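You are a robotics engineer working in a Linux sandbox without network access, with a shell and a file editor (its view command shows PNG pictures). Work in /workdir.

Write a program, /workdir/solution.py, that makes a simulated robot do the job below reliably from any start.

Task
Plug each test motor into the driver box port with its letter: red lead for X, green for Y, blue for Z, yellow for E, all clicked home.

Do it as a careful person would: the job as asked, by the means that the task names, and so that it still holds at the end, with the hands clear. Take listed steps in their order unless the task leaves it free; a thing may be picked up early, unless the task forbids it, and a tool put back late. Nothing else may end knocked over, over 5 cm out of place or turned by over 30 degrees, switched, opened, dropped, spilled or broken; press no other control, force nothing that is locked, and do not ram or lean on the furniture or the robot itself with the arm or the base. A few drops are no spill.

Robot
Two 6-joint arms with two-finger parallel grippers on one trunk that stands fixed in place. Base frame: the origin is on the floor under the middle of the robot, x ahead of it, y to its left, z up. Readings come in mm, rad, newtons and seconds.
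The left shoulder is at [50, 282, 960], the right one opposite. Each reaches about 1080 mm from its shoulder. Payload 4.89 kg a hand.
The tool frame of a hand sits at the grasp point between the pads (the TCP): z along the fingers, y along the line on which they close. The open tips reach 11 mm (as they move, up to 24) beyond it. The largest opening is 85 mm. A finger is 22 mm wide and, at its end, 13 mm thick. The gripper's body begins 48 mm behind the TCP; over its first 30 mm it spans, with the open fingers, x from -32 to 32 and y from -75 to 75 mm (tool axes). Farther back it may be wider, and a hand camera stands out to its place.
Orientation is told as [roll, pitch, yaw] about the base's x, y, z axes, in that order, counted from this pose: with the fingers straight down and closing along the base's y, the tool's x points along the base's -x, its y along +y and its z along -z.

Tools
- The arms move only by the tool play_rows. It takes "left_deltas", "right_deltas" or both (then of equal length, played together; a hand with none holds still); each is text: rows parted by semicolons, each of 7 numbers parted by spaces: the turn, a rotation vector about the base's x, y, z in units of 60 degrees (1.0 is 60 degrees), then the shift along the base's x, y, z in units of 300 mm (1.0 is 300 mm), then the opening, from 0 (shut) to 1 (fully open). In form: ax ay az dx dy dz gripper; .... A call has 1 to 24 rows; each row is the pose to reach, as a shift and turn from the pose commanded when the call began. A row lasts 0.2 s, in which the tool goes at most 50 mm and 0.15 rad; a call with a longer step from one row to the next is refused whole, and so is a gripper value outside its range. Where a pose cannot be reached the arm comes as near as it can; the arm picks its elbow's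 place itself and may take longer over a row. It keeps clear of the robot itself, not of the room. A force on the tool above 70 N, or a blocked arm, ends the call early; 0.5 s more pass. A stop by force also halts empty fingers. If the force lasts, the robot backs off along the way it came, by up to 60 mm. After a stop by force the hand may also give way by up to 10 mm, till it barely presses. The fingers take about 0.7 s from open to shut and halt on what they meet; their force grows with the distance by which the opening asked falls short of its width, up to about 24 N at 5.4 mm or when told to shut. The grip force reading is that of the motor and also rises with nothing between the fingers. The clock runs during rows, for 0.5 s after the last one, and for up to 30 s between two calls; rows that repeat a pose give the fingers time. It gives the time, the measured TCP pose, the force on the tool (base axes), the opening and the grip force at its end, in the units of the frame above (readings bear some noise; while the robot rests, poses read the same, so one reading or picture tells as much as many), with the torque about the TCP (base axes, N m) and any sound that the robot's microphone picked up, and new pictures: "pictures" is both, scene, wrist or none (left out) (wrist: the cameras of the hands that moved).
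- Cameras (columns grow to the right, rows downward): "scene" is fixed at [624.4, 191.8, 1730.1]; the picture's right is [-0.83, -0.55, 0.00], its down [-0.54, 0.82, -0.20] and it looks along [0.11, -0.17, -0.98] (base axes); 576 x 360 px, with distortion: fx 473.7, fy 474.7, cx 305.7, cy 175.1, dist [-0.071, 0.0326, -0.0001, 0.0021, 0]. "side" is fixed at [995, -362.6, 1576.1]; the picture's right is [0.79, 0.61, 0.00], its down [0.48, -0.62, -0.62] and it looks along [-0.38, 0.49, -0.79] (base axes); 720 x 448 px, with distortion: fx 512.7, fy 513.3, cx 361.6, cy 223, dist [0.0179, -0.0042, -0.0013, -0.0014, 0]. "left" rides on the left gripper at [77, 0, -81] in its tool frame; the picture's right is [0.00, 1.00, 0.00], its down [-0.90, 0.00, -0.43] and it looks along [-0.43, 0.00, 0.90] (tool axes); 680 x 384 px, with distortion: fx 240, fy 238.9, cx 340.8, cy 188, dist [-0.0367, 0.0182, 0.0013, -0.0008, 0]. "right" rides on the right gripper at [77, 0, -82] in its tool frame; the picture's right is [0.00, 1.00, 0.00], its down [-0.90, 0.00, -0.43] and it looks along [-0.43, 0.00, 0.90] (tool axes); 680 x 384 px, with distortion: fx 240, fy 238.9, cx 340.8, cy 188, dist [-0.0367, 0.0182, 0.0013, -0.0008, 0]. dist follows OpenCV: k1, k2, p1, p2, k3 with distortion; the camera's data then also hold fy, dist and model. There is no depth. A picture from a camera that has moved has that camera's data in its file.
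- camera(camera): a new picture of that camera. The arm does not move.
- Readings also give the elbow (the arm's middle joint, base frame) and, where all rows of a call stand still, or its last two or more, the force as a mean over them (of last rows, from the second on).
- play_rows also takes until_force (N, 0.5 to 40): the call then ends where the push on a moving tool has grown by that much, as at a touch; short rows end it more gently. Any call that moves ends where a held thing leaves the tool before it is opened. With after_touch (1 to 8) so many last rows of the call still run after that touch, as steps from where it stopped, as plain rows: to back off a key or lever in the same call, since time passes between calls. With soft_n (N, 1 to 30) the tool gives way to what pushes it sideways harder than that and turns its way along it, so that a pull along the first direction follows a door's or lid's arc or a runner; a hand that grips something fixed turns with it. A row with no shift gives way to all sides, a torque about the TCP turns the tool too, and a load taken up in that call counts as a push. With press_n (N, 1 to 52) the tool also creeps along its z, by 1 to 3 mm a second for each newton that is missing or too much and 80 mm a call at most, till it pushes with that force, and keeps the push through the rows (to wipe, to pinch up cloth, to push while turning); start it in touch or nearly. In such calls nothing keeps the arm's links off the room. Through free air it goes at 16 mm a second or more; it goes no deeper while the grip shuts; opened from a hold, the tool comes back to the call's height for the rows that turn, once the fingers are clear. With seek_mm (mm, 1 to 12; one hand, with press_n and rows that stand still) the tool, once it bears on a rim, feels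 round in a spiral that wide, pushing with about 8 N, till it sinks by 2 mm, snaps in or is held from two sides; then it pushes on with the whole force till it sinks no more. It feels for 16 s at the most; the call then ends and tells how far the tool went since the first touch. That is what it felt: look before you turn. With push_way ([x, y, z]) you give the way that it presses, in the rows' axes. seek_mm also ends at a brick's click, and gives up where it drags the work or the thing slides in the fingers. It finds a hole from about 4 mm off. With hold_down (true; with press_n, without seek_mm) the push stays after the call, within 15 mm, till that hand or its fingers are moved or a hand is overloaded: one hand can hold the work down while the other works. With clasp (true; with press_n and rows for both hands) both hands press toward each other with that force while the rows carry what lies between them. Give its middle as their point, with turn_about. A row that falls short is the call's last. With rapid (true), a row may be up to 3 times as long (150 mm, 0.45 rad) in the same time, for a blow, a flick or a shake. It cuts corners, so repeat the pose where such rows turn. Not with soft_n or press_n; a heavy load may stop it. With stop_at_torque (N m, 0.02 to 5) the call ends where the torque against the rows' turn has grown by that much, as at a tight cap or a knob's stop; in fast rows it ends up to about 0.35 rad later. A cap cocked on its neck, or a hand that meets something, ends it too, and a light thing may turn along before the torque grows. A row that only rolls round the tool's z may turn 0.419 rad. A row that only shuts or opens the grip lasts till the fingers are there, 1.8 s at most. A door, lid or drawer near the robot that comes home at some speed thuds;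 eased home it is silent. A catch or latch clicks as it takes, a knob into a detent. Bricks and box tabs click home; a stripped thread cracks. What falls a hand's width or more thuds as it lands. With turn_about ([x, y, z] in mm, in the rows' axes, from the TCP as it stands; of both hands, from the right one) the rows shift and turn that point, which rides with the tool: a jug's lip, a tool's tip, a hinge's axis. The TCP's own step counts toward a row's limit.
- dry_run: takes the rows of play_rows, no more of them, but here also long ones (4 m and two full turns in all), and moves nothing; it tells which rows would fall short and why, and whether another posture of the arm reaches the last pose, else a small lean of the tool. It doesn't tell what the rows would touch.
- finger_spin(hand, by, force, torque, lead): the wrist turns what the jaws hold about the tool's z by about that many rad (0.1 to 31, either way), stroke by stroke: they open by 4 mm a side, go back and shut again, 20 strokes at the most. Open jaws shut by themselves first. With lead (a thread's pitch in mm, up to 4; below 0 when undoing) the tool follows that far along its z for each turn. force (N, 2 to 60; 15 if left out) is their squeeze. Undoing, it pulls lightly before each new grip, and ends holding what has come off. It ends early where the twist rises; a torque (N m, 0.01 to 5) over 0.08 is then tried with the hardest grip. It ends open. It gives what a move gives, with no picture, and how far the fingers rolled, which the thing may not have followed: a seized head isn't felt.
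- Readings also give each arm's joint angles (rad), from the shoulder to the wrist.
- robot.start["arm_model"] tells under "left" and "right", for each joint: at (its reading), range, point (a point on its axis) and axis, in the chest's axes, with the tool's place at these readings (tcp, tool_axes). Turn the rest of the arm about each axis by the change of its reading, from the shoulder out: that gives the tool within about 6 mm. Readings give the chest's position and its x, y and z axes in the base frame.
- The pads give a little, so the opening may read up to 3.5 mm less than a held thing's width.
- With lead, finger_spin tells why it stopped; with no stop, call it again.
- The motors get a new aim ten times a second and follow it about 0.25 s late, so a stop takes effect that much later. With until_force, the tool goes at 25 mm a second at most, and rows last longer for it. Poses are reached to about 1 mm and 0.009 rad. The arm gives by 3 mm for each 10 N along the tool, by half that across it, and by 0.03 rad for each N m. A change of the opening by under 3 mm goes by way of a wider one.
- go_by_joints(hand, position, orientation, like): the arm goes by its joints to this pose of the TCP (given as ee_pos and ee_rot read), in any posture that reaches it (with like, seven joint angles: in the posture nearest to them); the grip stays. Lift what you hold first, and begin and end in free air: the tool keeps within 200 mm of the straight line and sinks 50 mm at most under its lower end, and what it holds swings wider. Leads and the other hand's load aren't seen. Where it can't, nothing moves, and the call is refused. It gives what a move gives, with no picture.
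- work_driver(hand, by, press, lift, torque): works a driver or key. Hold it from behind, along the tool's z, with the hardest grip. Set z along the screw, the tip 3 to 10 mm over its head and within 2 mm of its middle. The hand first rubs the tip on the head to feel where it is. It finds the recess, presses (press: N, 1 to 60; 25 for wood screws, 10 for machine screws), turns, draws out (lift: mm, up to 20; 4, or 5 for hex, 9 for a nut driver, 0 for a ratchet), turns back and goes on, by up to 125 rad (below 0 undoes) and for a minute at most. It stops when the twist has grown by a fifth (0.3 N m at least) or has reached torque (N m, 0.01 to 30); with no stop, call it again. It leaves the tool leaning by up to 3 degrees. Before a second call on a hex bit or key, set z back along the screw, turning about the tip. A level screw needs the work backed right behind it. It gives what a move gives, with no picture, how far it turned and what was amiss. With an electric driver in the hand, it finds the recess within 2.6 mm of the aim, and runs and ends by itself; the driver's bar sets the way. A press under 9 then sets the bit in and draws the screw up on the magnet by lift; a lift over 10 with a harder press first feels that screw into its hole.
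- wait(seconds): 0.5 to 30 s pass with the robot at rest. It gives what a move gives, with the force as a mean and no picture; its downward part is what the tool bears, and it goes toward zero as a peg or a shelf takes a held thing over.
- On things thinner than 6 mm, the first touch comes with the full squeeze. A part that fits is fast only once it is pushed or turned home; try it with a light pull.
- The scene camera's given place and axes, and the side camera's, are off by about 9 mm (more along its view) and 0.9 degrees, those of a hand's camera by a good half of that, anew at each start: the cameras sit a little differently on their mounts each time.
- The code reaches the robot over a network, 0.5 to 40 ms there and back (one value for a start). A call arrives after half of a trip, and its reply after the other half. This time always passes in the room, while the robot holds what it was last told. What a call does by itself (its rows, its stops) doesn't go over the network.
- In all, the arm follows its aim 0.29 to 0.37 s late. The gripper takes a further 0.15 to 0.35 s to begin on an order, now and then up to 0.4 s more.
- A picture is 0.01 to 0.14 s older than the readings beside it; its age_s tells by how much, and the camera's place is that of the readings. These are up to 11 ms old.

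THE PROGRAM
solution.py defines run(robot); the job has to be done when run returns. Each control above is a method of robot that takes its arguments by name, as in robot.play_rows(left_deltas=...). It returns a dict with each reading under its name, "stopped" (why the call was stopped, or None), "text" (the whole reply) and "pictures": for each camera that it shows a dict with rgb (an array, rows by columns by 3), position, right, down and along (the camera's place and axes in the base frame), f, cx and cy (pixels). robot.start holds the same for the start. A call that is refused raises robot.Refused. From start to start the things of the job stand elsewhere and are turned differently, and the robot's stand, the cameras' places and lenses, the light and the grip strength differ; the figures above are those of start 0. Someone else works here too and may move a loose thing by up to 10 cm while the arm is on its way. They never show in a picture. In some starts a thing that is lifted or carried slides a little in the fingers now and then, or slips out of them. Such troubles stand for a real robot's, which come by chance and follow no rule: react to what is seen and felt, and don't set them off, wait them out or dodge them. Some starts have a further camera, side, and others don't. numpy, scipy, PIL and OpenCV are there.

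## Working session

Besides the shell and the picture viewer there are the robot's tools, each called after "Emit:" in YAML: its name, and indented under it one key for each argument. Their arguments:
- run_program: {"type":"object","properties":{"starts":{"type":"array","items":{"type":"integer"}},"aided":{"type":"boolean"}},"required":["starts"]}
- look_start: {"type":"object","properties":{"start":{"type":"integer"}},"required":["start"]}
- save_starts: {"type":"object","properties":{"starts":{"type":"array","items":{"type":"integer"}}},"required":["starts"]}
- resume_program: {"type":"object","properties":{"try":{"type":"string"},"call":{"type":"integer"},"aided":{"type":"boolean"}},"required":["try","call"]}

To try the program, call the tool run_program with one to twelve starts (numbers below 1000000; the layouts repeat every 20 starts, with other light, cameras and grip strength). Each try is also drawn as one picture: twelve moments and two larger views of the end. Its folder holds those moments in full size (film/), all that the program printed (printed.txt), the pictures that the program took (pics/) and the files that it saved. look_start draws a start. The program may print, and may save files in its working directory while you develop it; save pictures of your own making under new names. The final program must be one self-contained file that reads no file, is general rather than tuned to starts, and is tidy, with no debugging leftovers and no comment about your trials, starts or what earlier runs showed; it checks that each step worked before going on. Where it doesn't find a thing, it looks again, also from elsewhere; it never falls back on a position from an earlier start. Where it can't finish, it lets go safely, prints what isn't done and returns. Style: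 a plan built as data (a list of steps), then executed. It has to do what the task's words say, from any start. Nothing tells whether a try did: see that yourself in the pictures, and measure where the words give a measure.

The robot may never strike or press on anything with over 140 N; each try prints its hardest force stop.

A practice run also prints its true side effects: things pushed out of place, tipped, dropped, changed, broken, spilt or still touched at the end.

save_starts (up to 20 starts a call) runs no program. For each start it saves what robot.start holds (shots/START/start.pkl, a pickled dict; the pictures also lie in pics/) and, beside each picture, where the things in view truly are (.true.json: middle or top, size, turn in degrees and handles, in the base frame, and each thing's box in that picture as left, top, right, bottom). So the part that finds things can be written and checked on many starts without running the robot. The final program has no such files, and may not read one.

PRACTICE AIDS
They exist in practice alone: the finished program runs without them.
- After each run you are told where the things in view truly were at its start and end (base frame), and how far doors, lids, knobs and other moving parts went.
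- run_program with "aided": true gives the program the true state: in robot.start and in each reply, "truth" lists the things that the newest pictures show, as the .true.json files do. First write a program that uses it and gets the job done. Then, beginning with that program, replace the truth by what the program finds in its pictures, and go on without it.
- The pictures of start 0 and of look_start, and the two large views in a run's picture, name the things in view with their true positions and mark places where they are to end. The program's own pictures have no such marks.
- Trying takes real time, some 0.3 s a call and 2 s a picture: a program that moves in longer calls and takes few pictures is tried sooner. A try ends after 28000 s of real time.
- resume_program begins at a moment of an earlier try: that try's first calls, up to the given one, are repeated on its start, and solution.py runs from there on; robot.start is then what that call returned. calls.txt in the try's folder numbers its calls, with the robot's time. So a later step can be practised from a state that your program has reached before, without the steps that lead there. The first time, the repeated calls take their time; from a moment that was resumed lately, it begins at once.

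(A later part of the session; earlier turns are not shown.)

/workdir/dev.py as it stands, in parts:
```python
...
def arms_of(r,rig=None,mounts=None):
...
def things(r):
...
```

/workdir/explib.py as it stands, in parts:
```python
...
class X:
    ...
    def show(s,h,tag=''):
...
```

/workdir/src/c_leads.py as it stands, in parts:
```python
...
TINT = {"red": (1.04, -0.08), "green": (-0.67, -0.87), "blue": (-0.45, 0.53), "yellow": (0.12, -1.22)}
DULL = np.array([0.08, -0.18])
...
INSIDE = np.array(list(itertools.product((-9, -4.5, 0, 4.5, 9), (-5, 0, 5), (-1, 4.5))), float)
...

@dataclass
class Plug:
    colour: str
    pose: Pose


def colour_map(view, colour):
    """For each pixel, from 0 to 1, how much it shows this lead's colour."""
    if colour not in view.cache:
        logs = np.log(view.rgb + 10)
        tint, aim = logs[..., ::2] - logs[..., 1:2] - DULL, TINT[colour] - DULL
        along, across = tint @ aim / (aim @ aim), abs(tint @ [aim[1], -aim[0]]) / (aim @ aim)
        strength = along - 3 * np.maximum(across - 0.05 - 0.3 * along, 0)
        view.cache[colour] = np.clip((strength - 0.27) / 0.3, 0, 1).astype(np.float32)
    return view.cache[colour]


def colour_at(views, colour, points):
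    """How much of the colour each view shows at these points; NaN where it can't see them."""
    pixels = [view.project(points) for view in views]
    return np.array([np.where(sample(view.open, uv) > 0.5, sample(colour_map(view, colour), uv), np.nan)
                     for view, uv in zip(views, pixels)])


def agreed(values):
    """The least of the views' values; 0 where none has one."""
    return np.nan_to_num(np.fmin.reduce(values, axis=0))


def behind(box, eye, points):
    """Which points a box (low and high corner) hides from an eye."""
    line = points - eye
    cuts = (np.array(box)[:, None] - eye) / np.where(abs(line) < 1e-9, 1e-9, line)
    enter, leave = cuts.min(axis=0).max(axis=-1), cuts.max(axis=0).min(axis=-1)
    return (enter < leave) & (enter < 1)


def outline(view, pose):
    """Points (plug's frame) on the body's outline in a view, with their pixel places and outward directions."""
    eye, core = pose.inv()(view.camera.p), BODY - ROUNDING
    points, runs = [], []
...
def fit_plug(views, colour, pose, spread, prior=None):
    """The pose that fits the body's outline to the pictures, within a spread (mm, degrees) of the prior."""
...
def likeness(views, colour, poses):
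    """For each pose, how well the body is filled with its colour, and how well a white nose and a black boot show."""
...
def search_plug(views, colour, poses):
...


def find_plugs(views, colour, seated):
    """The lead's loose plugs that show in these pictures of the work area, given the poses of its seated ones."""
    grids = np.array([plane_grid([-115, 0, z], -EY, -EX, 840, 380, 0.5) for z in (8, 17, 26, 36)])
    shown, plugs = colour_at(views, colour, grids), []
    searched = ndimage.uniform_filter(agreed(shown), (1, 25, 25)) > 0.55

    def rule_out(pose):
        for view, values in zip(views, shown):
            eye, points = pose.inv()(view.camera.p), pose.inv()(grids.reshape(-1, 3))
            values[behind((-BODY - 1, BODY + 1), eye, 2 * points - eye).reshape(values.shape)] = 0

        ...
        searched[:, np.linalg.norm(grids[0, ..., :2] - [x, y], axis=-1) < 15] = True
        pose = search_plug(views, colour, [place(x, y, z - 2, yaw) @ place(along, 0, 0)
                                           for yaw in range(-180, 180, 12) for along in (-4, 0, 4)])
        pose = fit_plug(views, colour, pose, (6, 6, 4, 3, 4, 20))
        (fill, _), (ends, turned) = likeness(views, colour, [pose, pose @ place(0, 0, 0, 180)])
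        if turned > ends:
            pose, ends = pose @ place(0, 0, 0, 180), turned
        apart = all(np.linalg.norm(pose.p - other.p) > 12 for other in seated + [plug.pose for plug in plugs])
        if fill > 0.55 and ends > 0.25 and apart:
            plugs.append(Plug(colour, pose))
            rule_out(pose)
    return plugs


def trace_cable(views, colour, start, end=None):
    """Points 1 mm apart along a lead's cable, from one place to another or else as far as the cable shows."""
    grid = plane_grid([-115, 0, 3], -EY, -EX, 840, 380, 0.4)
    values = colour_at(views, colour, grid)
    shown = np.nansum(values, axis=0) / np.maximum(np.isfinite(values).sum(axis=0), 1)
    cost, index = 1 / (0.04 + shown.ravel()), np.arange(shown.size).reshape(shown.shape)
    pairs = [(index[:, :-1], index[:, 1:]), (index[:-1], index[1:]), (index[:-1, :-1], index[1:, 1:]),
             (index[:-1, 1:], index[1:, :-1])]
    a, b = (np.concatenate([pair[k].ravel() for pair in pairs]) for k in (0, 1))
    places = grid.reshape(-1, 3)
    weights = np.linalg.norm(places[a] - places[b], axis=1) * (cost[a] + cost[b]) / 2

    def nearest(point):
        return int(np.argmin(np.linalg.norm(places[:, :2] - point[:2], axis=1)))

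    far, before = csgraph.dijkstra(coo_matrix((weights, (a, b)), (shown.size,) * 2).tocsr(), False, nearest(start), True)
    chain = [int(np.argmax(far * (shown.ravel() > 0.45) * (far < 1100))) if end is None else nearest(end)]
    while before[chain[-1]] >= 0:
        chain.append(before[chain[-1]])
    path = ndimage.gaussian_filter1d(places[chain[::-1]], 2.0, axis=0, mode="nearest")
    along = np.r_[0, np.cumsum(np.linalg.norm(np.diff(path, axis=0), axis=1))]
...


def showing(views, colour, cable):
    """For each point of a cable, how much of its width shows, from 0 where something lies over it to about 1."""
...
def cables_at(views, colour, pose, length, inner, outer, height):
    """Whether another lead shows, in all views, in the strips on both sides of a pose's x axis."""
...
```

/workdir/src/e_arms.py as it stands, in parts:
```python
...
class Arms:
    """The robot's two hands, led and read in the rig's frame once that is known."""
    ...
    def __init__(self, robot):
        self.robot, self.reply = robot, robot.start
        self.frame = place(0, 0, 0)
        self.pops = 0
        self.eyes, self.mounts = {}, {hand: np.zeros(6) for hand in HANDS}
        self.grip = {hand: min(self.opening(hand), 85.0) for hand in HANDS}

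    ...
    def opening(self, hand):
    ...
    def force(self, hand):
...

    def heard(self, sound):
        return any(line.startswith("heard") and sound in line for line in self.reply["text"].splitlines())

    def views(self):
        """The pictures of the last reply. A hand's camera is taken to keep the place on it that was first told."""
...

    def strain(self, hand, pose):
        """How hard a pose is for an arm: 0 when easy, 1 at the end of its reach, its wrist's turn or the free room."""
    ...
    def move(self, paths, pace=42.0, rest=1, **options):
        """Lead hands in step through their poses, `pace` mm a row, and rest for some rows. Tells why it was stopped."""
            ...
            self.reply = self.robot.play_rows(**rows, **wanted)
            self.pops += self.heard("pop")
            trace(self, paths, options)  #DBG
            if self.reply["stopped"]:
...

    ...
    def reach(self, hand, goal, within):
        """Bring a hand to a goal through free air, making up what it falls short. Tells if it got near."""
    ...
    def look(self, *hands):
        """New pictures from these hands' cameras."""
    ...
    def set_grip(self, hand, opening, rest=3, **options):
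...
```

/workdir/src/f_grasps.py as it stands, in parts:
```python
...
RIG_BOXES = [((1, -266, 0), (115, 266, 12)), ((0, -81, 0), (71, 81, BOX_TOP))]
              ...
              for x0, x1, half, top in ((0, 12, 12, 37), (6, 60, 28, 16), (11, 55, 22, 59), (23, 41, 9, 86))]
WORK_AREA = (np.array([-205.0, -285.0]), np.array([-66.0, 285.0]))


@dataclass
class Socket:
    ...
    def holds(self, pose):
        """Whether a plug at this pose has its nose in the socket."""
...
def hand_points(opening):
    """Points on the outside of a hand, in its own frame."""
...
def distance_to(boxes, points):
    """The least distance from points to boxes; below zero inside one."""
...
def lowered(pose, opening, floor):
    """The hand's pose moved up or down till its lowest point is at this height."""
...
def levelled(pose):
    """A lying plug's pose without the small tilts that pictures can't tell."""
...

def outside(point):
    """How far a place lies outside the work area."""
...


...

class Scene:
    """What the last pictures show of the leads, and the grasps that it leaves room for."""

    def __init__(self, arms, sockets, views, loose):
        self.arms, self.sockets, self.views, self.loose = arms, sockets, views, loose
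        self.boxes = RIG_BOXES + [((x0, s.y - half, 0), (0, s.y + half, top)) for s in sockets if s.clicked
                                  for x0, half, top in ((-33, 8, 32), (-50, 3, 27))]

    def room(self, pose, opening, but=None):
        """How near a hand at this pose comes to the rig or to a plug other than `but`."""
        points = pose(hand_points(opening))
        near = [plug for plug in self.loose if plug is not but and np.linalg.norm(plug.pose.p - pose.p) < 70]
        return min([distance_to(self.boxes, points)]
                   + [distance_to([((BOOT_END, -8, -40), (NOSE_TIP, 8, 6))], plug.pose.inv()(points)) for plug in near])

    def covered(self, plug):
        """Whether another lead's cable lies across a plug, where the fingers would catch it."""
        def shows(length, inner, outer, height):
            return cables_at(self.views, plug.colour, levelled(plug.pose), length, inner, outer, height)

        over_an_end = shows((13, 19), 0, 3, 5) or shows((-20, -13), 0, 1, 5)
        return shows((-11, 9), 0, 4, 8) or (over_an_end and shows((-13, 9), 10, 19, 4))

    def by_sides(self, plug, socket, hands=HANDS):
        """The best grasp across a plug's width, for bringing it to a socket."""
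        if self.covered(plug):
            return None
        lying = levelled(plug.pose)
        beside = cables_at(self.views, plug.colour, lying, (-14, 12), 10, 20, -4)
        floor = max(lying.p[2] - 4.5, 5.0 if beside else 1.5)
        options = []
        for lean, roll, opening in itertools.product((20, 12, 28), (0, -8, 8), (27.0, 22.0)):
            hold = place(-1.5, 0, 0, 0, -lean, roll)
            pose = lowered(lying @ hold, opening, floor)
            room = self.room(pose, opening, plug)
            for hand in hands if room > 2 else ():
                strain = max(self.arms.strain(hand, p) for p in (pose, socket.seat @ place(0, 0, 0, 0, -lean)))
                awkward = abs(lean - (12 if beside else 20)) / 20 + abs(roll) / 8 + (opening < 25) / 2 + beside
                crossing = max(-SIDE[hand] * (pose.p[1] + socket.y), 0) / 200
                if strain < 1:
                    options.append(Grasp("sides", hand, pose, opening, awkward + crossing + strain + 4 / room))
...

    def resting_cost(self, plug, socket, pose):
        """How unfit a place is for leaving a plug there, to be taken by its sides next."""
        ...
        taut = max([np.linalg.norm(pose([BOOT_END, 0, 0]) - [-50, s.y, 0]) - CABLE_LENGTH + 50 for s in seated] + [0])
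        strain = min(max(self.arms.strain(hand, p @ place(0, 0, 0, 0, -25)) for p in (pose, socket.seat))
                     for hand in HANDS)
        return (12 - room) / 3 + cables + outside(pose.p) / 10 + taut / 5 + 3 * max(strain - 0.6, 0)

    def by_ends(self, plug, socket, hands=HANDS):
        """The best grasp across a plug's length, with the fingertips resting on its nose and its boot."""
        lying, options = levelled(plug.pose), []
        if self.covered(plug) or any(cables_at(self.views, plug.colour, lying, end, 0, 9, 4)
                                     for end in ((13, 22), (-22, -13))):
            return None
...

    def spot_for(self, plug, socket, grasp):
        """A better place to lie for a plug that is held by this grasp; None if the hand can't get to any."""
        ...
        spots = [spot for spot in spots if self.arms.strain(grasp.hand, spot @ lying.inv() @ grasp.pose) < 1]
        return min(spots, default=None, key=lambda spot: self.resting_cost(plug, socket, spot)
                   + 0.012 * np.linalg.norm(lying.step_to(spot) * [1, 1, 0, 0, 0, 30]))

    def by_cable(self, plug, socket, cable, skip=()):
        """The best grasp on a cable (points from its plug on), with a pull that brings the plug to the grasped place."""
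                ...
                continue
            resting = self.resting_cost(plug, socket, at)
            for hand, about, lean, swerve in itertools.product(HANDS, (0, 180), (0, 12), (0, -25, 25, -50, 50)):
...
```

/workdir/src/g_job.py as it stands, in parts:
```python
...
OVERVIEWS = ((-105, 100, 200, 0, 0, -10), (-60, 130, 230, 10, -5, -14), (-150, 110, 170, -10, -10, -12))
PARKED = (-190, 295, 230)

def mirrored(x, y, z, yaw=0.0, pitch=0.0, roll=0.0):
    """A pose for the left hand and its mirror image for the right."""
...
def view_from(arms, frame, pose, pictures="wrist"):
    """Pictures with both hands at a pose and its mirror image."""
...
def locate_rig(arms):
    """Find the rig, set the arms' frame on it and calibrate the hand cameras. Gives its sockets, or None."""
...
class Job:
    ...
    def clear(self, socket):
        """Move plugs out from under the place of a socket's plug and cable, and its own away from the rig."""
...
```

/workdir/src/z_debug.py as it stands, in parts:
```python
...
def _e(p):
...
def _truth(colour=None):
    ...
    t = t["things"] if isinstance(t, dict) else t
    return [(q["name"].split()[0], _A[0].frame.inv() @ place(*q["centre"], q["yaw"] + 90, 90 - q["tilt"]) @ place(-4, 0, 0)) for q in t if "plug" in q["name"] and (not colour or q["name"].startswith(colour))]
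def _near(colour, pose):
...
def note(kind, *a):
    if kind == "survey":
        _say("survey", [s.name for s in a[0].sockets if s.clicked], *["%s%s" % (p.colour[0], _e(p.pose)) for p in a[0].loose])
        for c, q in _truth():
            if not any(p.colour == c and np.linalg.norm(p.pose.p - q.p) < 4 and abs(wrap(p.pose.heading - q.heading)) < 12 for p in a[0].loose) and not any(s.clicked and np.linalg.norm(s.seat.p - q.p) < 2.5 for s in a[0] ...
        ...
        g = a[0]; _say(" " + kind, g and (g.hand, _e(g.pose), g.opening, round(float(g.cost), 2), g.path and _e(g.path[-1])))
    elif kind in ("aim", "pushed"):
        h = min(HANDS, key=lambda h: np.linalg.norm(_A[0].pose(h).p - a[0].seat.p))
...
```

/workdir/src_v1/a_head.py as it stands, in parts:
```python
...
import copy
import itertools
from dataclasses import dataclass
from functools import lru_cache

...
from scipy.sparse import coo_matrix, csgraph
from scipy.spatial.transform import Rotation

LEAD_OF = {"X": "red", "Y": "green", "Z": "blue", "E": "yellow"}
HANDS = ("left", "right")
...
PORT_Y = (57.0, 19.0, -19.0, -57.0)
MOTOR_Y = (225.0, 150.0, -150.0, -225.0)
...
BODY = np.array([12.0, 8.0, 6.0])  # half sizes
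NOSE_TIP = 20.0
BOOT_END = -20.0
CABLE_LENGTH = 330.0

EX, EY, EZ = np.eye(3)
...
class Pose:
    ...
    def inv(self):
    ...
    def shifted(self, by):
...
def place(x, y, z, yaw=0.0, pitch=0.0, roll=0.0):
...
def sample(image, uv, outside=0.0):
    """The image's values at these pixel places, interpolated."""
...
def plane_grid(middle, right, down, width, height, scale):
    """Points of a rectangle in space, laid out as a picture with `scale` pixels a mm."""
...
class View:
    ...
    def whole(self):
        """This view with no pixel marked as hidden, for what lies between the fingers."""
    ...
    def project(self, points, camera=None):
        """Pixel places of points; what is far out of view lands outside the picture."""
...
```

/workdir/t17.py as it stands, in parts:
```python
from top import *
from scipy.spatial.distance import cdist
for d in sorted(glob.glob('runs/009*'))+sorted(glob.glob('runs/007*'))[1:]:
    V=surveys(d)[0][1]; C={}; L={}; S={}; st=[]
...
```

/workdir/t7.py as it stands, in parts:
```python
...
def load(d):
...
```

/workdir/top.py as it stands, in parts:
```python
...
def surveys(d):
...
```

View /workdir/v/a.png

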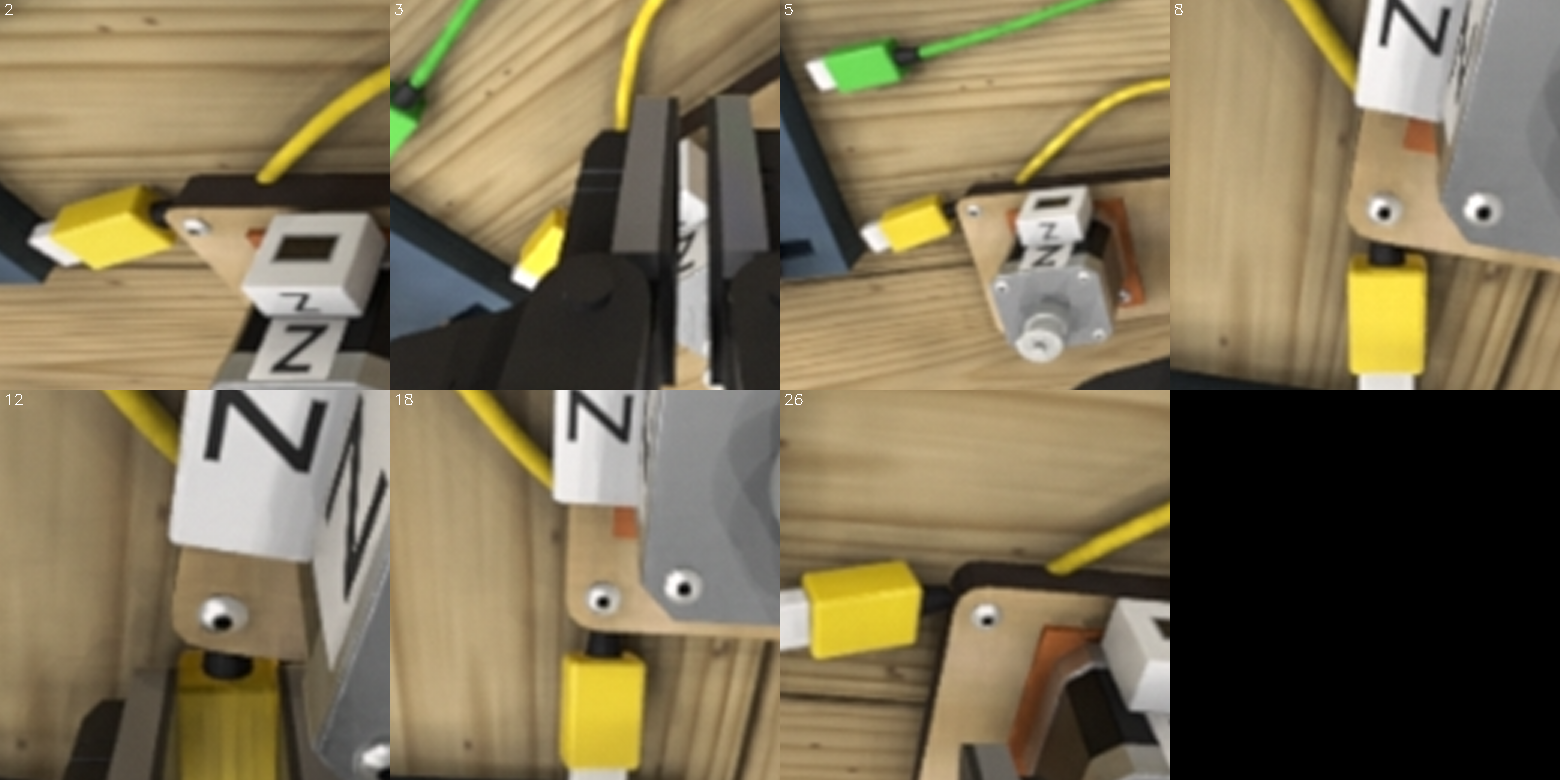

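```bash
cd /workdir && python - <<'EOF'
def sub(path, old, new):
    s=open(path).read(); assert s.count(old)==1,(path,old,s.count(old)); open(path,'w').write(s.replace(old,new))
def between(path,a,b,new):
    s=open(path).read(); i=s.index(a); j=s.index(b,i) if b else len(s); open(path,'w').write(s[:i]+new+s[j:])
c='src/c_leads.py'
between(c,'def colour_map','def colour_at','''def tint_strength(rgb, colour):
    """How much colours lean toward a lead's: about 1 on its plugs, 0 on dull things."""
    logs = np.log(rgb + 10)
    tint, aim = logs[..., ::2] - logs[..., 1:2] - DULL, TINT[colour] - DULL
    along, across = tint @ aim / (aim @ aim), abs(tint @ [aim[1], -aim[0]]) / (aim @ aim)
    return along - 3 * np.maximum(across - 0.05 - 0.3 * along, 0)


def colour_map(view, colour):
    """For each pixel, from 0 to 1, how much it shows this lead's colour."""
    if colour not in view.cache:
        view.cache[colour] = np.clip((tint_strength(view.rgb, colour) - 0.27) / 0.3, 0, 1).astype(np.float32)
    return view.cache[colour]


''')
sub(c,'''        if fill > 0.55 and ends > 0.25 and apart:''','''        vivid = np.percentile([tint_strength(sample(v.rgb, v.project(pose(INSIDE))), colour) for v in views], 75) > 0.57
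        if fill > 0.55 and ends > 0.25 and apart and vivid:''')
sub(c,"plane_grid([-115, 0, z], -EY, -EX, 840, 380, 0.5)","plane_grid([-115, 20, z], -EY, -EX, 800, 380, 0.5)")
sub(c,"plane_grid([-115, 0, 3], -EY, -EX, 840, 380, 0.4)","plane_grid([-115, 20, 3], -EY, -EX, 800, 380, 0.4)")
sub('src/a_head.py','from scipy.spatial.transform','from scipy.spatial.distance import cdist\nfrom scipy.spatial.transform')
sub('src/a_head.py','import itertools\n','import itertools\nimport re\n')
e='src/e_arms.py'
sub(e,"        self.pops = 0\n","        self.sounds = []\n")
between(e,'    def heard(','    def views','')
sub(e,'''            self.pops += self.heard("pop")
''','''            self.sounds += re.findall("snap|pop", " ".join(re.findall("^heard.*", self.reply["text"], re.M)))
''')
f='src/f_grasps.py'
sub(f,'WORK_AREA = (np.array([-205.0, -285.0]), np.array([-66.0, 285.0]))','''WORK_AREA = (np.array([-205.0, -285.0]), np.array([-66.0, 285.0]))
LOOP_REACH = -153.0  # no seated lead comes farther out
LANES = (-214.0, -202.0, -190.0, -178.0, -167.0)  # between the loops and the table's edge
SPAN = 378.0  # between a lead's plugs when it is drawn straight''')
between(f,'class Scene:','    def room','''class Scene:
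    """What the last pictures show of the leads, and the grasps that it leaves room for."""

    def __init__(self, arms, sockets, views, loose):
        self.arms, self.sockets, self.views, self.loose = arms, sockets, views, loose
        self.boxes = RIG_BOXES + [((x0, s.y - half, 0), (0, s.y + half, top)) for s in sockets if s.clicked
                                  for x0, half, top in ((-33, 8, 32), (-50, 3, 27))]
        self.lines, cables = {}, {}
        for colour in TINT:
            ends = self.ends(colour)
            if len(ends) == 2 and self.plugs(colour):
                cables[colour] = trace_cable(views, colour, *(end(CABLE_START) for end in ends))
                self.lines[colour] = np.vstack([ends[0](SPINE[::-1]), cables[colour][::3], ends[1](SPINE)])[:, :2]
        shown = {colour: showing(views, colour, cable) for colour, cable in cables.items() if len(cable) > 20}
        least = {(a, b): shown[a][4:-4][cdist(cables[a][4:-4, :2], self.lines[b]).min(axis=1) < 7].min(initial=1)
                 for a, b in itertools.permutations(shown, 2)}
        self.under = {(a, b) for a, b in least if least[a, b] < min(0.3, least[b, a] + 0.15)}

    def plugs(self, colour):
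        """A lead's loose plugs, from left to right."""
        return sorted((plug for plug in self.loose if plug.colour == colour), key=lambda plug: -plug.pose.p[1])

    def ends(self, colour):
        """The poses of a lead's plugs as far as they are known, the loose ones first."""
        return [plug.pose for plug in self.plugs(colour)] + [s.seat for s in self.sockets
                                                             if s.colour == colour and s.clicked]

    def parked(self, colour):
        """Whether a lead lies out of the reach of the loops that the others will make."""
        x, y = self.lines[colour].T
        return bool(((x < LOOP_REACH) | (abs(y) > 260)).all())

    def tangle(self, colour, others):
        """How much moving a lead would stir the others: those lying on it count, most if its plugs pass over them."""
        over = [other for other in others if (colour, other) in self.under]
        passed = [((abs(self.lines[other][:, 1] - plug.pose.p[1]) < 30) & (self.lines[other][:, 0] < plug.pose.p[0])).any()
                  for other in over for plug in self.plugs(colour)]
        return len(over) + 2 * sum(passed) + 2 * sum(self.covered(plug) for plug in self.plugs(colour))

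    def lane_for(self, colour):
        """How to lay a lead straight along the table's edge: the plugs to be moved, each with its new pose."""
        plugs = self.plugs(colour)
        here = [plug.pose.p[:2] for plug in plugs]
        others = [other for other in self.lines if other != colour]
        cables = np.vstack([self.lines[other] for other in others] + [FAR])
        waiting = np.vstack([self.lines[other] for other in others if not self.parked(other)] + [FAR])
        bodies = np.vstack([plug.pose(SPINE)[:, :2] for plug in self.loose if plug.colour != colour] + [FAR])

        def across(start, x, way):
            return np.array([x, start[1] + way * np.sqrt(SPAN ** 2 - (x - start[0]) ** 2)])

        def cost(pair):
            chord, total = np.linspace(*pair, 96), np.mean([x for x, _ in pair]) / 25
            for end, start in zip(pair, here):
                if end is not start:
                    spine = end + SPINE[:, ::-1][:, 1:]
                    total += (2.5 + np.linalg.norm(end - start) / 150 + max(abs(end[1]) - 280, 0) / 3
                              + max(26 - cdist(spine, cables).min(), 0) / 6 + max(36 - cdist(spine, bodies).min(), 0) / 2)
            return (total + (cdist(chord, cables).min(axis=1) < 10).sum() / 25 + 2 * (cdist(chord, waiting).min() < 5)
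                    + 3 * (cdist(chord, bodies).min() < 14))

        starts = [np.array([x, y]) for x in LANES for y in np.arange(100.0, 290, 15)] + [here[0]] * int(here[0][0] < -160)
        pairs = [(start, across(start, x, -1)) for start in starts for x in LANES]
        pairs += [(across(here[1], x, 1), here[1]) for x in LANES if here[1][0] < -160]
        pair = min(pairs, key=cost)
        heading = np.degrees(np.arctan2(*(pair[0] - pair[1])[::-1]))
        moves = [(np.linalg.norm(pair[k] - here[1 - k]), plugs[k], place(*pair[k], BODY[2], heading - 180 * k))
                 for k in (0, 1) if pair[k] is not here[k]]
        return [move[1:] for move in sorted(moves, key=lambda move: move[0])]

''')
sub(f,"spine = end + SPINE[:, ::-1][:, 1:]","spine = place(*end, 0, 90)(SPINE)[:, :2]")
sub(f,'SPAN = 378.0','''FAR = np.array([1000.0, 0.0])
SPAN = 378.0''')
sub('src/a_head.py','CABLE_LENGTH = 330.0\n','''CABLE_START = np.array([BOOT_END - 3, 0, 0])
CABLE_LENGTH = 330.0
SPINE = np.linspace([BOOT_END, 0, 0], [NOSE_TIP, 0, 0], 11)
''')
between(f,'    def by_sides','        lying = levelled(plug.pose)\n        beside','''    def by_sides(self, plug, goal, hands=HANDS):
        """The best grasp across a plug's width, for bringing it to a goal."""
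''')
sub(f,"(pose, socket.seat @ place(0, 0, 0, 0, -lean)))\n                awk","(pose, goal @ place(0, 0, 0, 0, -lean)))\n                awk")
sub(f,"(pose.p[1] + socket.y), 0) / 200","(pose.p[1] + goal.p[1]), 0) / 200")
sub(f,"def resting_cost(self, plug, socket, pose):","def resting_cost(self, plug, pose):")
sub(f,'''        strain = min(max(self.arms.strain(hand, p @ place(0, 0, 0, 0, -25)) for p in (pose, socket.seat))
                     for hand in HANDS)
''','''        strain = min(self.arms.strain(hand, pose @ place(0, 0, 0, 0, -25)) for hand in HANDS)
''')
sub(f,"def by_ends(self, plug, socket, hands=HANDS):","def by_ends(self, plug, hands=HANDS):")
sub(f,'''        if self.covered(plug) or any(cables_at(self.views, plug.colour, lying, end, 0, 9, 4)
                                     for end in ((13, 22), (-22, -13))):''','''        if any(cables_at(self.views, plug.colour, lying, end, 0, 9, 4) for end in ((13, 22), (-22, -13))):''')
sub(f,"def spot_for(self, plug, socket, grasp):","def spot_for(self, plug, grasp):")
sub(f,"self.resting_cost(plug, socket, spot)","self.resting_cost(plug, spot)")
sub(f,"def by_cable(self, plug, socket, cable, skip=()):","def by_cable(self, plug, cable, skip):")
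sub(f,"self.resting_cost(plug, socket, at)","self.resting_cost(plug, at)")

g='src/g_job.py'
between(g,'@dataclass\nclass Step',None,'''@dataclass
class Step:
    """One step of the plan: "park" a lead out of the way, "free" a socket's plug for the fingers, or "plug" it in."""
    action: str
    colour: str
    socket: Socket = None


class Job:
    def __init__(self, arms, sockets):
        self.arms, self.sockets = arms, sockets
        self.scene = None
        self.tried = []
        self.parkings = dict.fromkeys(TINT, 0)

    def mate(self, socket):
        """The socket for the same lead's other end."""
        return next(s for s in self.sockets if s.colour == socket.colour and s is not socket)

    def open_sockets(self, colour=None):
        return [s for s in self.sockets if not s.clicked and colour in (None, s.colour)]

    # -------- looking

    def check_seats(self, views):
        """Note which plugs have come out again: those that are gone, and for each pop heard the one farthest out."""
        seated = [socket for socket in self.sockets if socket.clicked]
        for socket in seated:
            socket.clicked = likeness(views, socket.colour, [socket.seat])[0][0] > 0.35
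        still = [socket for socket in seated if socket.clicked]
        unexplained = self.arms.sounds.count("pop") - (len(seated) - len(still))
        self.arms.sounds.clear()
        if unexplained > 0:
            still.sort(key=lambda s: fit_plug(views, s.colour, s.seat, (3, 1, 0.5, 1, 1, 8)).p[0])
            for socket in still[:unexplained]:
                socket.clicked = False

    def survey(self):
        """Find the loose plugs, looking from elsewhere for those that don't show."""
        loose, missing = {}, list(TINT)
        for pose in OVERVIEWS:
            views = view_from(self.arms, place(0, 0, 0), pose)
            if not loose:
                self.check_seats(views)
            for colour in list(missing):
                seated = [s.seat for s in self.sockets if s.colour == colour and s.clicked]
                loose[colour] = max(find_plugs(views, colour, seated), loose.get(colour, []), key=len)
                if len(loose[colour]) + len(seated) == 2:
                    missing.remove(colour)
            if not missing:
                break
        self.scene = Scene(self.arms, self.sockets, views, [plug for plugs in loose.values() for plug in plugs])
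        note("survey", self.scene)  #DBG

    def plug_for(self, socket):
        """The loose plug that goes to a socket: the lead's left one to its left socket."""
        plugs, mate = self.scene.plugs(socket.colour), self.mate(socket)
        leftward = np.sign(socket.y - mate.y)
        if len(plugs) == 1 and not mate.clicked and leftward * plugs[0].pose.R[1, 0] < 0:
            return None
        return max(plugs, default=None, key=lambda plug: 1000 * (socket.holds(plug.pose) - mate.holds(plug.pose))
                   + leftward * plug.pose.p[1])

    def in_hand(self, view, colour, expected):
        """The pose of the held plug in the hand's frame, or None if the picture doesn't show it there."""
        start = view.pose @ expected
        tries = [start @ place(x, 0, z, 0, pitch) for x in range(-8, 9, 2) for z in (0, -3) for pitch in (-12, 0, 12)]
        outline_only = view.whole()
        fill = likeness([outline_only], colour, [start] + tries)[0]
        first = start if fill[0] > fill.max() - 0.15 else tries[int(np.argmax(fill)) - 1]
        pose = fit_plug([outline_only], colour, first, (2, 0.1, 0.7, 0.3, 4, 0.3), start)
        note("in hand", colour, view, start, pose)  #DBG
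        return view.pose.inv() @ pose if likeness([outline_only], colour, [pose])[0][0] > 0.6 else None

    # -------- planning

    def from_the_top(self, colours, outward):
        """The leads in an order in which each is moved with little lying on it, and else along or against x."""
        def rank(colour):
            x = np.mean([plug.pose.p[0] for plug in self.scene.plugs(colour)] or [0])
            hidden = len(self.scene.ends(colour)) < 2
            return self.scene.tangle(colour, left) + 4 * hidden + (-x if outward else x) / 300

        order, left = [], list(colours)
        while left:
            order.append(min(left, key=rank))
            left.remove(order[-1])
        return order

    def make_plan(self):
        """The next steps. A seated lead's loop would trap the leads under it, so these are first laid aside."""
        def end_rank(socket):
            plug, other = self.plug_for(socket), self.plug_for(self.mate(socket))
            grasp = plug and self.side_grasp(plug, socket.seat)
            drag = max(np.linalg.norm(other.pose.p - socket.seat.p) - 330, 0) if other else 0
            return (grasp.cost if grasp else 10) + drag / 25

        begun = [colour for colour in TINT if len(self.open_sockets(colour)) == 1]
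        waiting = [colour for colour in TINT if len(self.open_sockets(colour)) == 2]
        near = [colour for colour in waiting if colour not in self.scene.lines or not self.scene.parked(colour)]
        aside = [colour for colour in self.from_the_top(near, False)[:-1]
                 if colour in self.scene.lines and self.parkings[colour] < 2]
        if aside and not begun:
            return [Step("park", colour) for colour in aside]
        plan = []
        for colour in begun + self.from_the_top(near, True) + self.from_the_top(set(waiting) - set(near), True):
            ends = sorted(self.open_sockets(colour), key=end_rank)
            plan += [Step(action, colour, socket) for action in ("free", "plug") for socket in ends]
        return plan

    def do(self, step):
        """Carry out a step; tells if its aim was reached."""
        note("step", step.action, step.colour, step.socket and step.socket.name)  #DBG
        if step.action == "park":
            return self.park(step.colour)
        return self.free(step.socket) if step.action == "free" else self.plug_in(step.socket)

    def park(self, colour):
        """Lay a lead along the table's edge."""
        self.parkings[colour] += 1
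        for _ in range(6):
            if colour not in self.scene.lines or self.scene.parked(colour):
                break
            moves = self.scene.lane_for(colour)
            grasps = [(plug, self.side_grasp(plug, spot), spot) for plug, spot in moves]
            ready = [move for move in grasps if move[1]]
            if ready:
                self.move_plug(*ready[0], height=75)
            elif not self.make_room(colour, [plug for plug, _ in moves]):
                break
            self.survey()
        return colour in self.scene.lines and self.scene.parked(colour)

    def free(self, socket):
        """Move a socket's plug from the rig's foot, while no seated plug of its own lead hinders that."""
        for _ in range(2):
            plug, mate = self.plug_for(socket), self.mate(socket)
            if plug is None or plug.pose.p[0] < -58 or socket.holds(plug.pose) or mate.clicked:
                break
            if (self.side_grasp(plug, socket.seat) and abs(plug.pose.p[1] - mate.y) > 45) or not self.move_aside(plug):
                break
            self.survey()
        return True

    def plug_in(self, socket):
        """Get the lead's plug into a socket, making room for the fingers where they need it."""
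        for _ in range(7):
            plug = self.plug_for(socket)
            grasp = plug and self.side_grasp(plug, socket.seat)
            if grasp:
                self.seat(plug, socket, grasp)
            elif not self.make_room(socket.colour, [plug]):
                break
            self.survey()
            if socket.clicked:
                return True
        self.tried.clear()
        return False

    # -------- taking hold

    def untried(self, kind, plug):
        """Whether this kind of grasp hasn't failed yet on a plug where it lies."""
        return all(k != kind or np.linalg.norm(at - plug.pose.p) > 5 for k, at in self.tried)

    def side_grasp(self, plug, goal):
        return self.untried("sides", plug) and not self.scene.covered(plug) and self.scene.by_sides(plug, goal)

    def hover(self, grasp):
        """Bring a hand over its grasp and the other out of the way. Gives the picture from there."""
        arms, above = self.arms, grasp.pose.shifted(48 * EZ)
        arms.grip[grasp.hand] = grasp.opening
        arms.move({hand: [above.shifted(35 * EZ), above] if hand == grasp.hand else [waiting, waiting]
                   for hand, waiting in mirrored(*WAITING).items()})
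        arms.reach(grasp.hand, above, 5.0)
        return arms.look(grasp.hand)[0]

    def look_closer(self, plug, grasp):
        """Correct a plug's pose from over its grasp; tells if it still lies there."""
        views, lying = [self.hover(grasp)], levelled(plug.pose)
        tries = [lying @ place(x, y, 0, yaw) for x in (0, -4, 4) for y in (0, -4, 4) for yaw in (0, -15, 15)]
        pose = fit_plug(views, plug.colour, search_plug(views, plug.colour, tries), (4, 4, 0.7, 3, 3, 15), lying)
        (fill,), (ends,) = likeness(views, plug.colour, [pose])
        note("closer", plug.colour, views[0], plug.pose, pose, fill, ends)  #DBG
        plug.pose, self.scene.views = pose, views
        return fill > 0.55 and ends > 0.25

    def descend(self, grasp, force, beyond=0.0):
        """Lower the open fingers to a grasp, or some way beyond, till they touch. Tells how far over it they are."""
        arms, hand = self.arms, grasp.hand
        arms.grip[hand] = grasp.opening
        arms.move({hand: [grasp.pose.shifted(z * EZ) for z in (40, 22)]})
        if not arms.reach(hand, grasp.pose.shifted(22 * EZ), 1.2):
            return np.inf
        arms.move({hand: [grasp.pose.shifted(-beyond * EZ)]}, pace=2.5, until_force=force)
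        return arms.pose(hand).p[2] - grasp.pose.p[2]

    def shut(self, hand):
        """Shut the fingers; gives the opening that is left."""
        self.arms.set_grip(hand, 0.0, rest=0)
        return self.arms.opening(hand)

    def take(self, plug, grasp, goal):
        """Take hold of a plug where a closer look shows it. Gives its pose in the hand's frame, or None."""
        if not self.look_closer(plug, grasp):
            return None
        hand, by_ends = grasp.hand, grasp.kind == "ends"
        better = self.scene.by_ends(plug, [hand]) if by_ends else self.scene.by_sides(plug, goal, [hand])
        note(grasp.kind, better)  #DBG
        if better:
            down = self.descend(better, 5.0, 2.0) < 3.5 if by_ends else self.descend(better, 4.0) < 3.5
            width = self.shut(hand) if down else np.inf
            held = self.arms.pose(hand).inv() @ levelled(plug.pose)
            if (18 < width < 26) if by_ends else (14.2 < width < 17.8):
                return held
            if not by_ends and 10.3 < width < 13.7:
                return self.tip_over(plug, better, held)
            self.let_go(hand, better.opening)
        self.tried.append((grasp.kind, plug.pose.p))
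        return None

    def let_go(self, hand, opening):
        """Open the fingers and lift them clear."""
        self.arms.set_grip(hand, opening)
        pose = self.arms.pose(hand)
        self.arms.move({hand: [pose.shifted([-2 * (pose.p[0] > -30), 0, 20]), pose.shifted([-10, 0, 65])]}, pace=25, rest=0)

    def set_down(self, hand, path, opening, **options):
        """Carry what is held along a path whose last leg ends on whatever lies there, and let go."""
        if not self.arms.move({hand: path[:-1]}, pace=22, **options):
            self.arms.move({hand: path[-1:]}, pace=3, rest=0, until_force=2)
        self.let_go(hand, opening)

    # -------- moving leads about

    def move_plug(self, plug, grasp, spot, height=16):
        """Take a plug and lay it down at a spot."""
        held = self.take(plug, grasp, spot)
        if held:
            start, slack = levelled(plug.pose), place(-0.15 * height, 0, height)
            middle = place(*(start.p + spot.p) / 2, (start.heading + spot.heading) / 2)
            path = lift_off(start) + [start @ slack, middle @ slack, spot @ slack, spot.shifted(14 * EZ), spot]
            note("to", spot.p)  #DBG
            self.set_down(grasp.hand, [pose @ held.inv() for pose in path], 33.0 if grasp.kind == "ends" else 22.0)

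    def tip_over(self, plug, grasp, held):
        """Lay a plug that was taken standing on a narrow side down on a broad one."""
        start = levelled(plug.pose)
        spot = self.scene.spot_for(plug, grasp) or start
        ends = [lowered(spot @ place(0, 0, 0, roll=roll) @ held.inv(), 20.0, 1.0) for roll in (-48, 48)]
        end = min(ends, key=lambda pose: self.arms.strain(grasp.hand, pose) + pose.R[0, 2] + np.random.rand() / 2
                  + 9 * (distance_to(self.scene.boxes, pose(hand_points(20.0))) < 15))
        note("tip over", end.p)  #DBG
        lifted = [pose @ held.inv() for pose in lift_off(start) + [spot.shifted(30 * EZ)]]
        self.set_down(grasp.hand, lifted + [end.shifted(25 * EZ), end.shifted(10 * EZ), end], 24.0)

    def move_aside(self, plug):
        """Move a plug to a freer place by its sides or its ends. Tells if there was a way to try."""
        grasp = self.side_grasp(plug, plug.pose) or (self.untried("ends", plug) and not self.scene.covered(plug)
                                                     and self.scene.by_ends(plug))
        spot = grasp and self.scene.spot_for(plug, grasp)
        if spot:
            self.move_plug(plug, grasp, spot)
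            self.tried.append((grasp.kind, plug.pose.p))
        return bool(spot)

    def make_room(self, colour, plugs):
        """Do the next thing that may help to get at these plugs (None for a hidden one). Tells if there was any."""
        seen = [plug for plug in plugs if plug]
        neighbours = [other for other in self.scene.loose for plug in seen
                      if other not in seen and np.linalg.norm(other.pose.p - plug.pose.p) < 65]
        if (any(self.move_aside(plug) for plug in seen) or any(self.pull_cable(colour, plug) for plug in plugs)
                or any(self.move_aside(other) for other in neighbours)):
            return True
        for plug in seen:
            grasp = self.untried("sides", plug) and self.scene.by_sides(plug, plug.pose)
            spot = grasp and self.scene.spot_for(plug, grasp)
            if spot:
                self.move_plug(plug, grasp, spot)
                return True
        return False

    def pull_cable(self, colour, plug):
        """Draw a plug out of where it lies, or hides, by its cable. Tells if there was a way to try."""
        ends = sorted(self.scene.ends(colour), key=lambda end: not plug or end is not plug.pose)
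        if not ends:
            return False
        cable = trace_cable(self.scene.views, colour, *(end(CABLE_START) for end in ends))[::5 if plug else -5]
        skip = [at for kind, at in self.tried if kind == "cable"]
        grasp = self.scene.by_cable(plug or Plug(colour, ends[0]), cable, skip)
        note("cable", grasp, cable)  #DBG
        if grasp is None:
            return False
        hand, flat = grasp.hand, place(*grasp.pose.p[:2], 2.5, grasp.pose.heading)
        self.tried.append(("cable", flat.p))
        patch = np.mgrid[-8:9:4.0, -12:12.1:0.5, 0:1][..., 0].T
        shown = agreed(colour_at([self.hover(grasp)], colour, flat(patch))).mean(axis=1)
        if shown.max() > 0.4:
            grasp.pose = grasp.pose.shifted(flat.R @ EY * patch[np.argmax(ndimage.uniform_filter1d(shown, 9)), 0, 1])
            if self.descend(grasp, 2.0, 2.5) < 2.5:
                self.arms.move({hand: [self.arms.pose(hand).shifted(0.8 * EZ)]})
                if 1.0 < self.shut(hand) < 5.5:
                    self.set_down(hand, grasp.path, 16.0, until_force=5)
                    return True
            self.let_go(hand, grasp.opening)
        return True

    # -------- plugging in

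    def seat(self, plug, socket, grasp):
        """Take a plug by its sides and click it into its socket; if that fails, lay it down."""
        arms, hand = self.arms, grasp.hand
        held = self.take(plug, grasp, socket.seat)
        if held is None:
            return
        squared = place(held.p[0], 0, held.p[2], 0, np.degrees(np.arcsin(-held.R[2, 0])))
        held = self.in_hand(arms.look(hand)[0], plug.colour, squared)
        if held is None:
            self.tried.append(("sides", plug.pose.p))
        elif socket.holds(plug.pose) or self.carry(hand, held, socket):
            socket.clicked = self.push_home(hand, held, socket)
            if not socket.clicked and arms.opening(hand) > 14:
                path = [arms.pose(hand).shifted(by) for by in ([-25, 0, 0], [-80, 0, 5], [-80, 0, -20])]
                return self.set_down(hand, path, 27.0)
        self.let_go(hand, 23.0)

    def carry(self, hand, held, socket):
        """Bring the held plug before its socket, turned early so that the cable bows away from the rig."""
        start, mate = self.arms.pose(hand) @ held, self.mate(socket)
        y = (start.p[1] + socket.y) / 2
        if mate.clicked:
            y = np.clip(y, mate.y - 225, mate.y + 225)
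        path = lift_off(start)
        path += [(path[-1] @ place(-10, 0, 0)).shifted([-5, 0, 30]), place(min(start.p[0], -100), y, 56),
                 place(-75, socket.y, 48), socket.seat.shifted([-24, 0, 6]), socket.seat.shifted([-15, 0, 0])]
        return not self.arms.move({hand: [pose @ held.inv() for pose in path]}, pace=28) and self.arms.opening(hand) > 14

    def push_home(self, hand, held, socket):
        """Feel the held plug into its socket and push it to the end. Tells if it clicked."""
        arms, inward = self.arms, list(self.arms.frame.R[:, 0])
        earlier = list(arms.sounds)
        for attempt in range(2):
            held = self.in_hand(arms.look(hand)[0], socket.colour, held)
            if held is None:
                break
            home = socket.seat @ held.inv()
            if attempt or not socket.holds(arms.pose(hand) @ held):
                arms.reach(hand, home.shifted(-12 * EX), 0.8)
            note("aim", socket, held)  #DBG
            arms.sounds = []
            if arms.move({hand: [home.shifted(-3.5 * EX)]}, pace=0.8, rest=0, until_force=6) and not arms.sounds:
                note("touched", socket, held)  #DBG
                arms.move({hand: [arms.pose(hand)]}, rest=3, press_n=16, seek_mm=5, push_way=inward)
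            if arms.opening(hand) > 14:
                missing = max(16 + arms.force(hand)[0], 4)
                arms.move({hand: [arms.pose(hand).shifted(14 * EX)]}, pace=1.0, rest=0, until_force=missing)
            note("pushed", socket, held)  #DBG
            clicked = arms.sounds[-1:] == ["snap"]
            if clicked or arms.opening(hand) < 14:
                arms.sounds = earlier
                return clicked
            arms.move({hand: [arms.pose(hand).shifted(-9 * EX)]}, pace=3)
        arms.sounds = earlier
        return False


def run(robot):
    arms = Arms(robot)
    sockets = locate_rig(arms)
    if sockets is None:
        print("Not done: the driver box and the motors weren't found, so no lead is plugged in.")
        return
    job = Job(arms, sockets)
    job.survey()
    for _ in range(6):
        for step in job.make_plan():
            job.do(step)
    left = [socket.name for socket in job.open_sockets()]
    print("Not done: no plug is clicked home in " + ", ".join(left) + "." if left else "All four leads are clicked home.")
''')
sub(g,'PARKED = (-190, 295, 230)','WAITING = (-190, 295, 230)')
sub(f,'def outside(point):','''def lift_off(pose):
    """The first poses of a plug that is lifted. Beside the rig it is slid out first, as its cable may run beneath."""
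    beside = pose.p[0] > -4 and abs(pose.p[1]) > 270 and pose.p[2] < 16
    path = [pose.shifted([-24 - pose.p[0], 0, 0.5])] if beside else []
    return path + [((path or [pose])[0] @ place(-4, 0, 0)).shifted([-3, 0, 16])]


def outside(point):''')
sub(g,"start, slack = levelled(plug.pose), place(-0.15 * height, 0, height)\n            middle = place(*(start.p + spot.p) / 2, (start.heading + spot.heading) / 2)\n            path = lift_off(start) + [start @ slack, middle @ slack, spot @ slack, spot.shifted(14 * EZ), spot]",
"path, slack = lift_off(levelled(plug.pose)), place(-0.15 * height, 0, height)\n            start = place(*path[-1].p[:2], plug.pose.p[2], plug.pose.heading)\n            middle = place(*(start.p + spot.p) / 2, (start.heading + spot.heading) / 2)\n            path += [start @ slack, middle @ slack, spot @ slack, spot.shifted(14 * EZ), spot]")
sub('src/c_leads.py','@dataclass\nclass Plug','@dataclass(eq=False)\nclass Plug')
sub('src/z_debug.py','elif kind in ("aim", "pushed"):','elif kind in ("aim", "pushed", "touched"):')
sub('src/z_debug.py','''for p in a[0].loose])
''','''for p in a[0].loose], sorted(x[0] + "<" + y[0] for x, y in a[0].under))
''')
sub('src/z_debug.py','[s.name for s in a[0].sockets if s.clicked]','"".join(s.name[0] + s.name[-1] for s in a[0].sockets if s.clicked)')
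sub('src/z_debug.py','''*["%s%s" % (p.colour[0], _e(p.pose)) for''','''*["%s(%.0f %.0f %.0f|%.0f)" % (p.colour[0], *p.pose.p, p.pose.heading) for''')
sub('src/z_debug.py','''    return [(q["name"].split()[0]''','''    return [(q["name"].split()[0]''')
EOF
./build.sh dbg; cat > t18.py <<'EOF'
from top import *
ims=[]
for d in sorted(glob.glob('runs/009*')):
    n,V,r=surveys(d)[0]; rec,rig,m=load(d); a=arms_of(r,rig,m); a.robot.start=pickle.load(open('shots/0/start.pkl','rb'))
    S=[Socket(nm+' '+l,LEAD_OF[l],y) for nm,ls,ys in(('port','XYZE',PORT_Y),('motor','YEXZ',MOTOR_Y)) for l,y in zip(ls,ys)]
    j=Job(a,S); t=time.time(); j.scene=Scene(a,S,V,[p for c in TINT for p in find_plugs(V,c,[])]); plan=j.make_plan()
    print(d[-2:],len(j.scene.loose),sorted(x[0]+'<'+y[0] for x,y in j.scene.under),[s.action[:2]+s.colour[0] for s in plan],[(p.pose.p[:2].round(),s.p[:2].round(),bool(j.side_grasp(p,s))) for p,s in j.scene.lane_for(plan[0].colour)],round(time.time()-t,1))
EOF
python t18.py | sed 's/array//g'
```

```text
1394 solution.py
60 8 ['b<y'] ['par', 'pay'] [(([-62., 252.]), ([-214.,  265.]), True), (([-161., -108.]), ([-214., -113.]), True)] 2.4
61 8 ['b<g'] ['pag', 'pab', 'par'] [(([-154.,  268.]), ([-214.,  280.]), True), (([-171.,  -87.]), ([-214.,  -98.]), True)] 2.1
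62 8 [] ['pab', 'pay'] [(([-137.,  139.]), ([-214.,  100.]), True), (([-147., -232.]), ([-214., -278.]), True)] 2.2
66 8 ['y<b'] ['pab', 'pay'] [(([ -54., -263.]), ([-167., -260.]), True), (([-138.,   92.]), ([-214.,  115.]), True)] 2.0
67 8 ['r<y'] ['pab', 'pag', 'pay'] [(([-109., -110.]), ([-214., -113.]), True), (([-156.,  259.]), ([-214.,  265.]), True)] 2.1
68 8 ['g<r', 'g<y', 'r<y'] ['pab', 'pay', 'par'] [(([-125.,  109.]), ([-214.,  120.]), True)] 2.0
70 8 ['r<y'] ['pag', 'pab', 'pay'] [(([-152., -271.]), ([-214., -280.]), True)] 2.0
71 8 ['g<b', 'y<r'] ['pab', 'par'] [(([-147., -108.]), ([-214., -120.]), True)] 1.9
73 8 [] ['pab', 'par'] [(([ -82., -220.]), ([-214., -233.]), True), (([-158.,  145.]), ([-214.,  145.]), True)] 2.1
75 8 ['b<r', 'g<y'] ['par', 'pab', 'pay'] [(([-108.,  -99.]), ([-214.,  -98.]), True), (([-107.,  273.]), ([-214.,  280.]), True)] 2.1
76 8 ['b<r', 'g<b', 'r<y', 'y<g'] ['pay', 'par', 'pab'] [(([-156., -177.]), ([-167., -172.]), True), (([-24., 167.]), ([-190.,  205.]), True)] 2.0
79 8 ['b<r'] ['par', 'pab'] [(([-29., 272.]), ([-214.,  280.]), True), (([-110.,  -86.]), ([-214.,  -98.]), True)] 2.1
```

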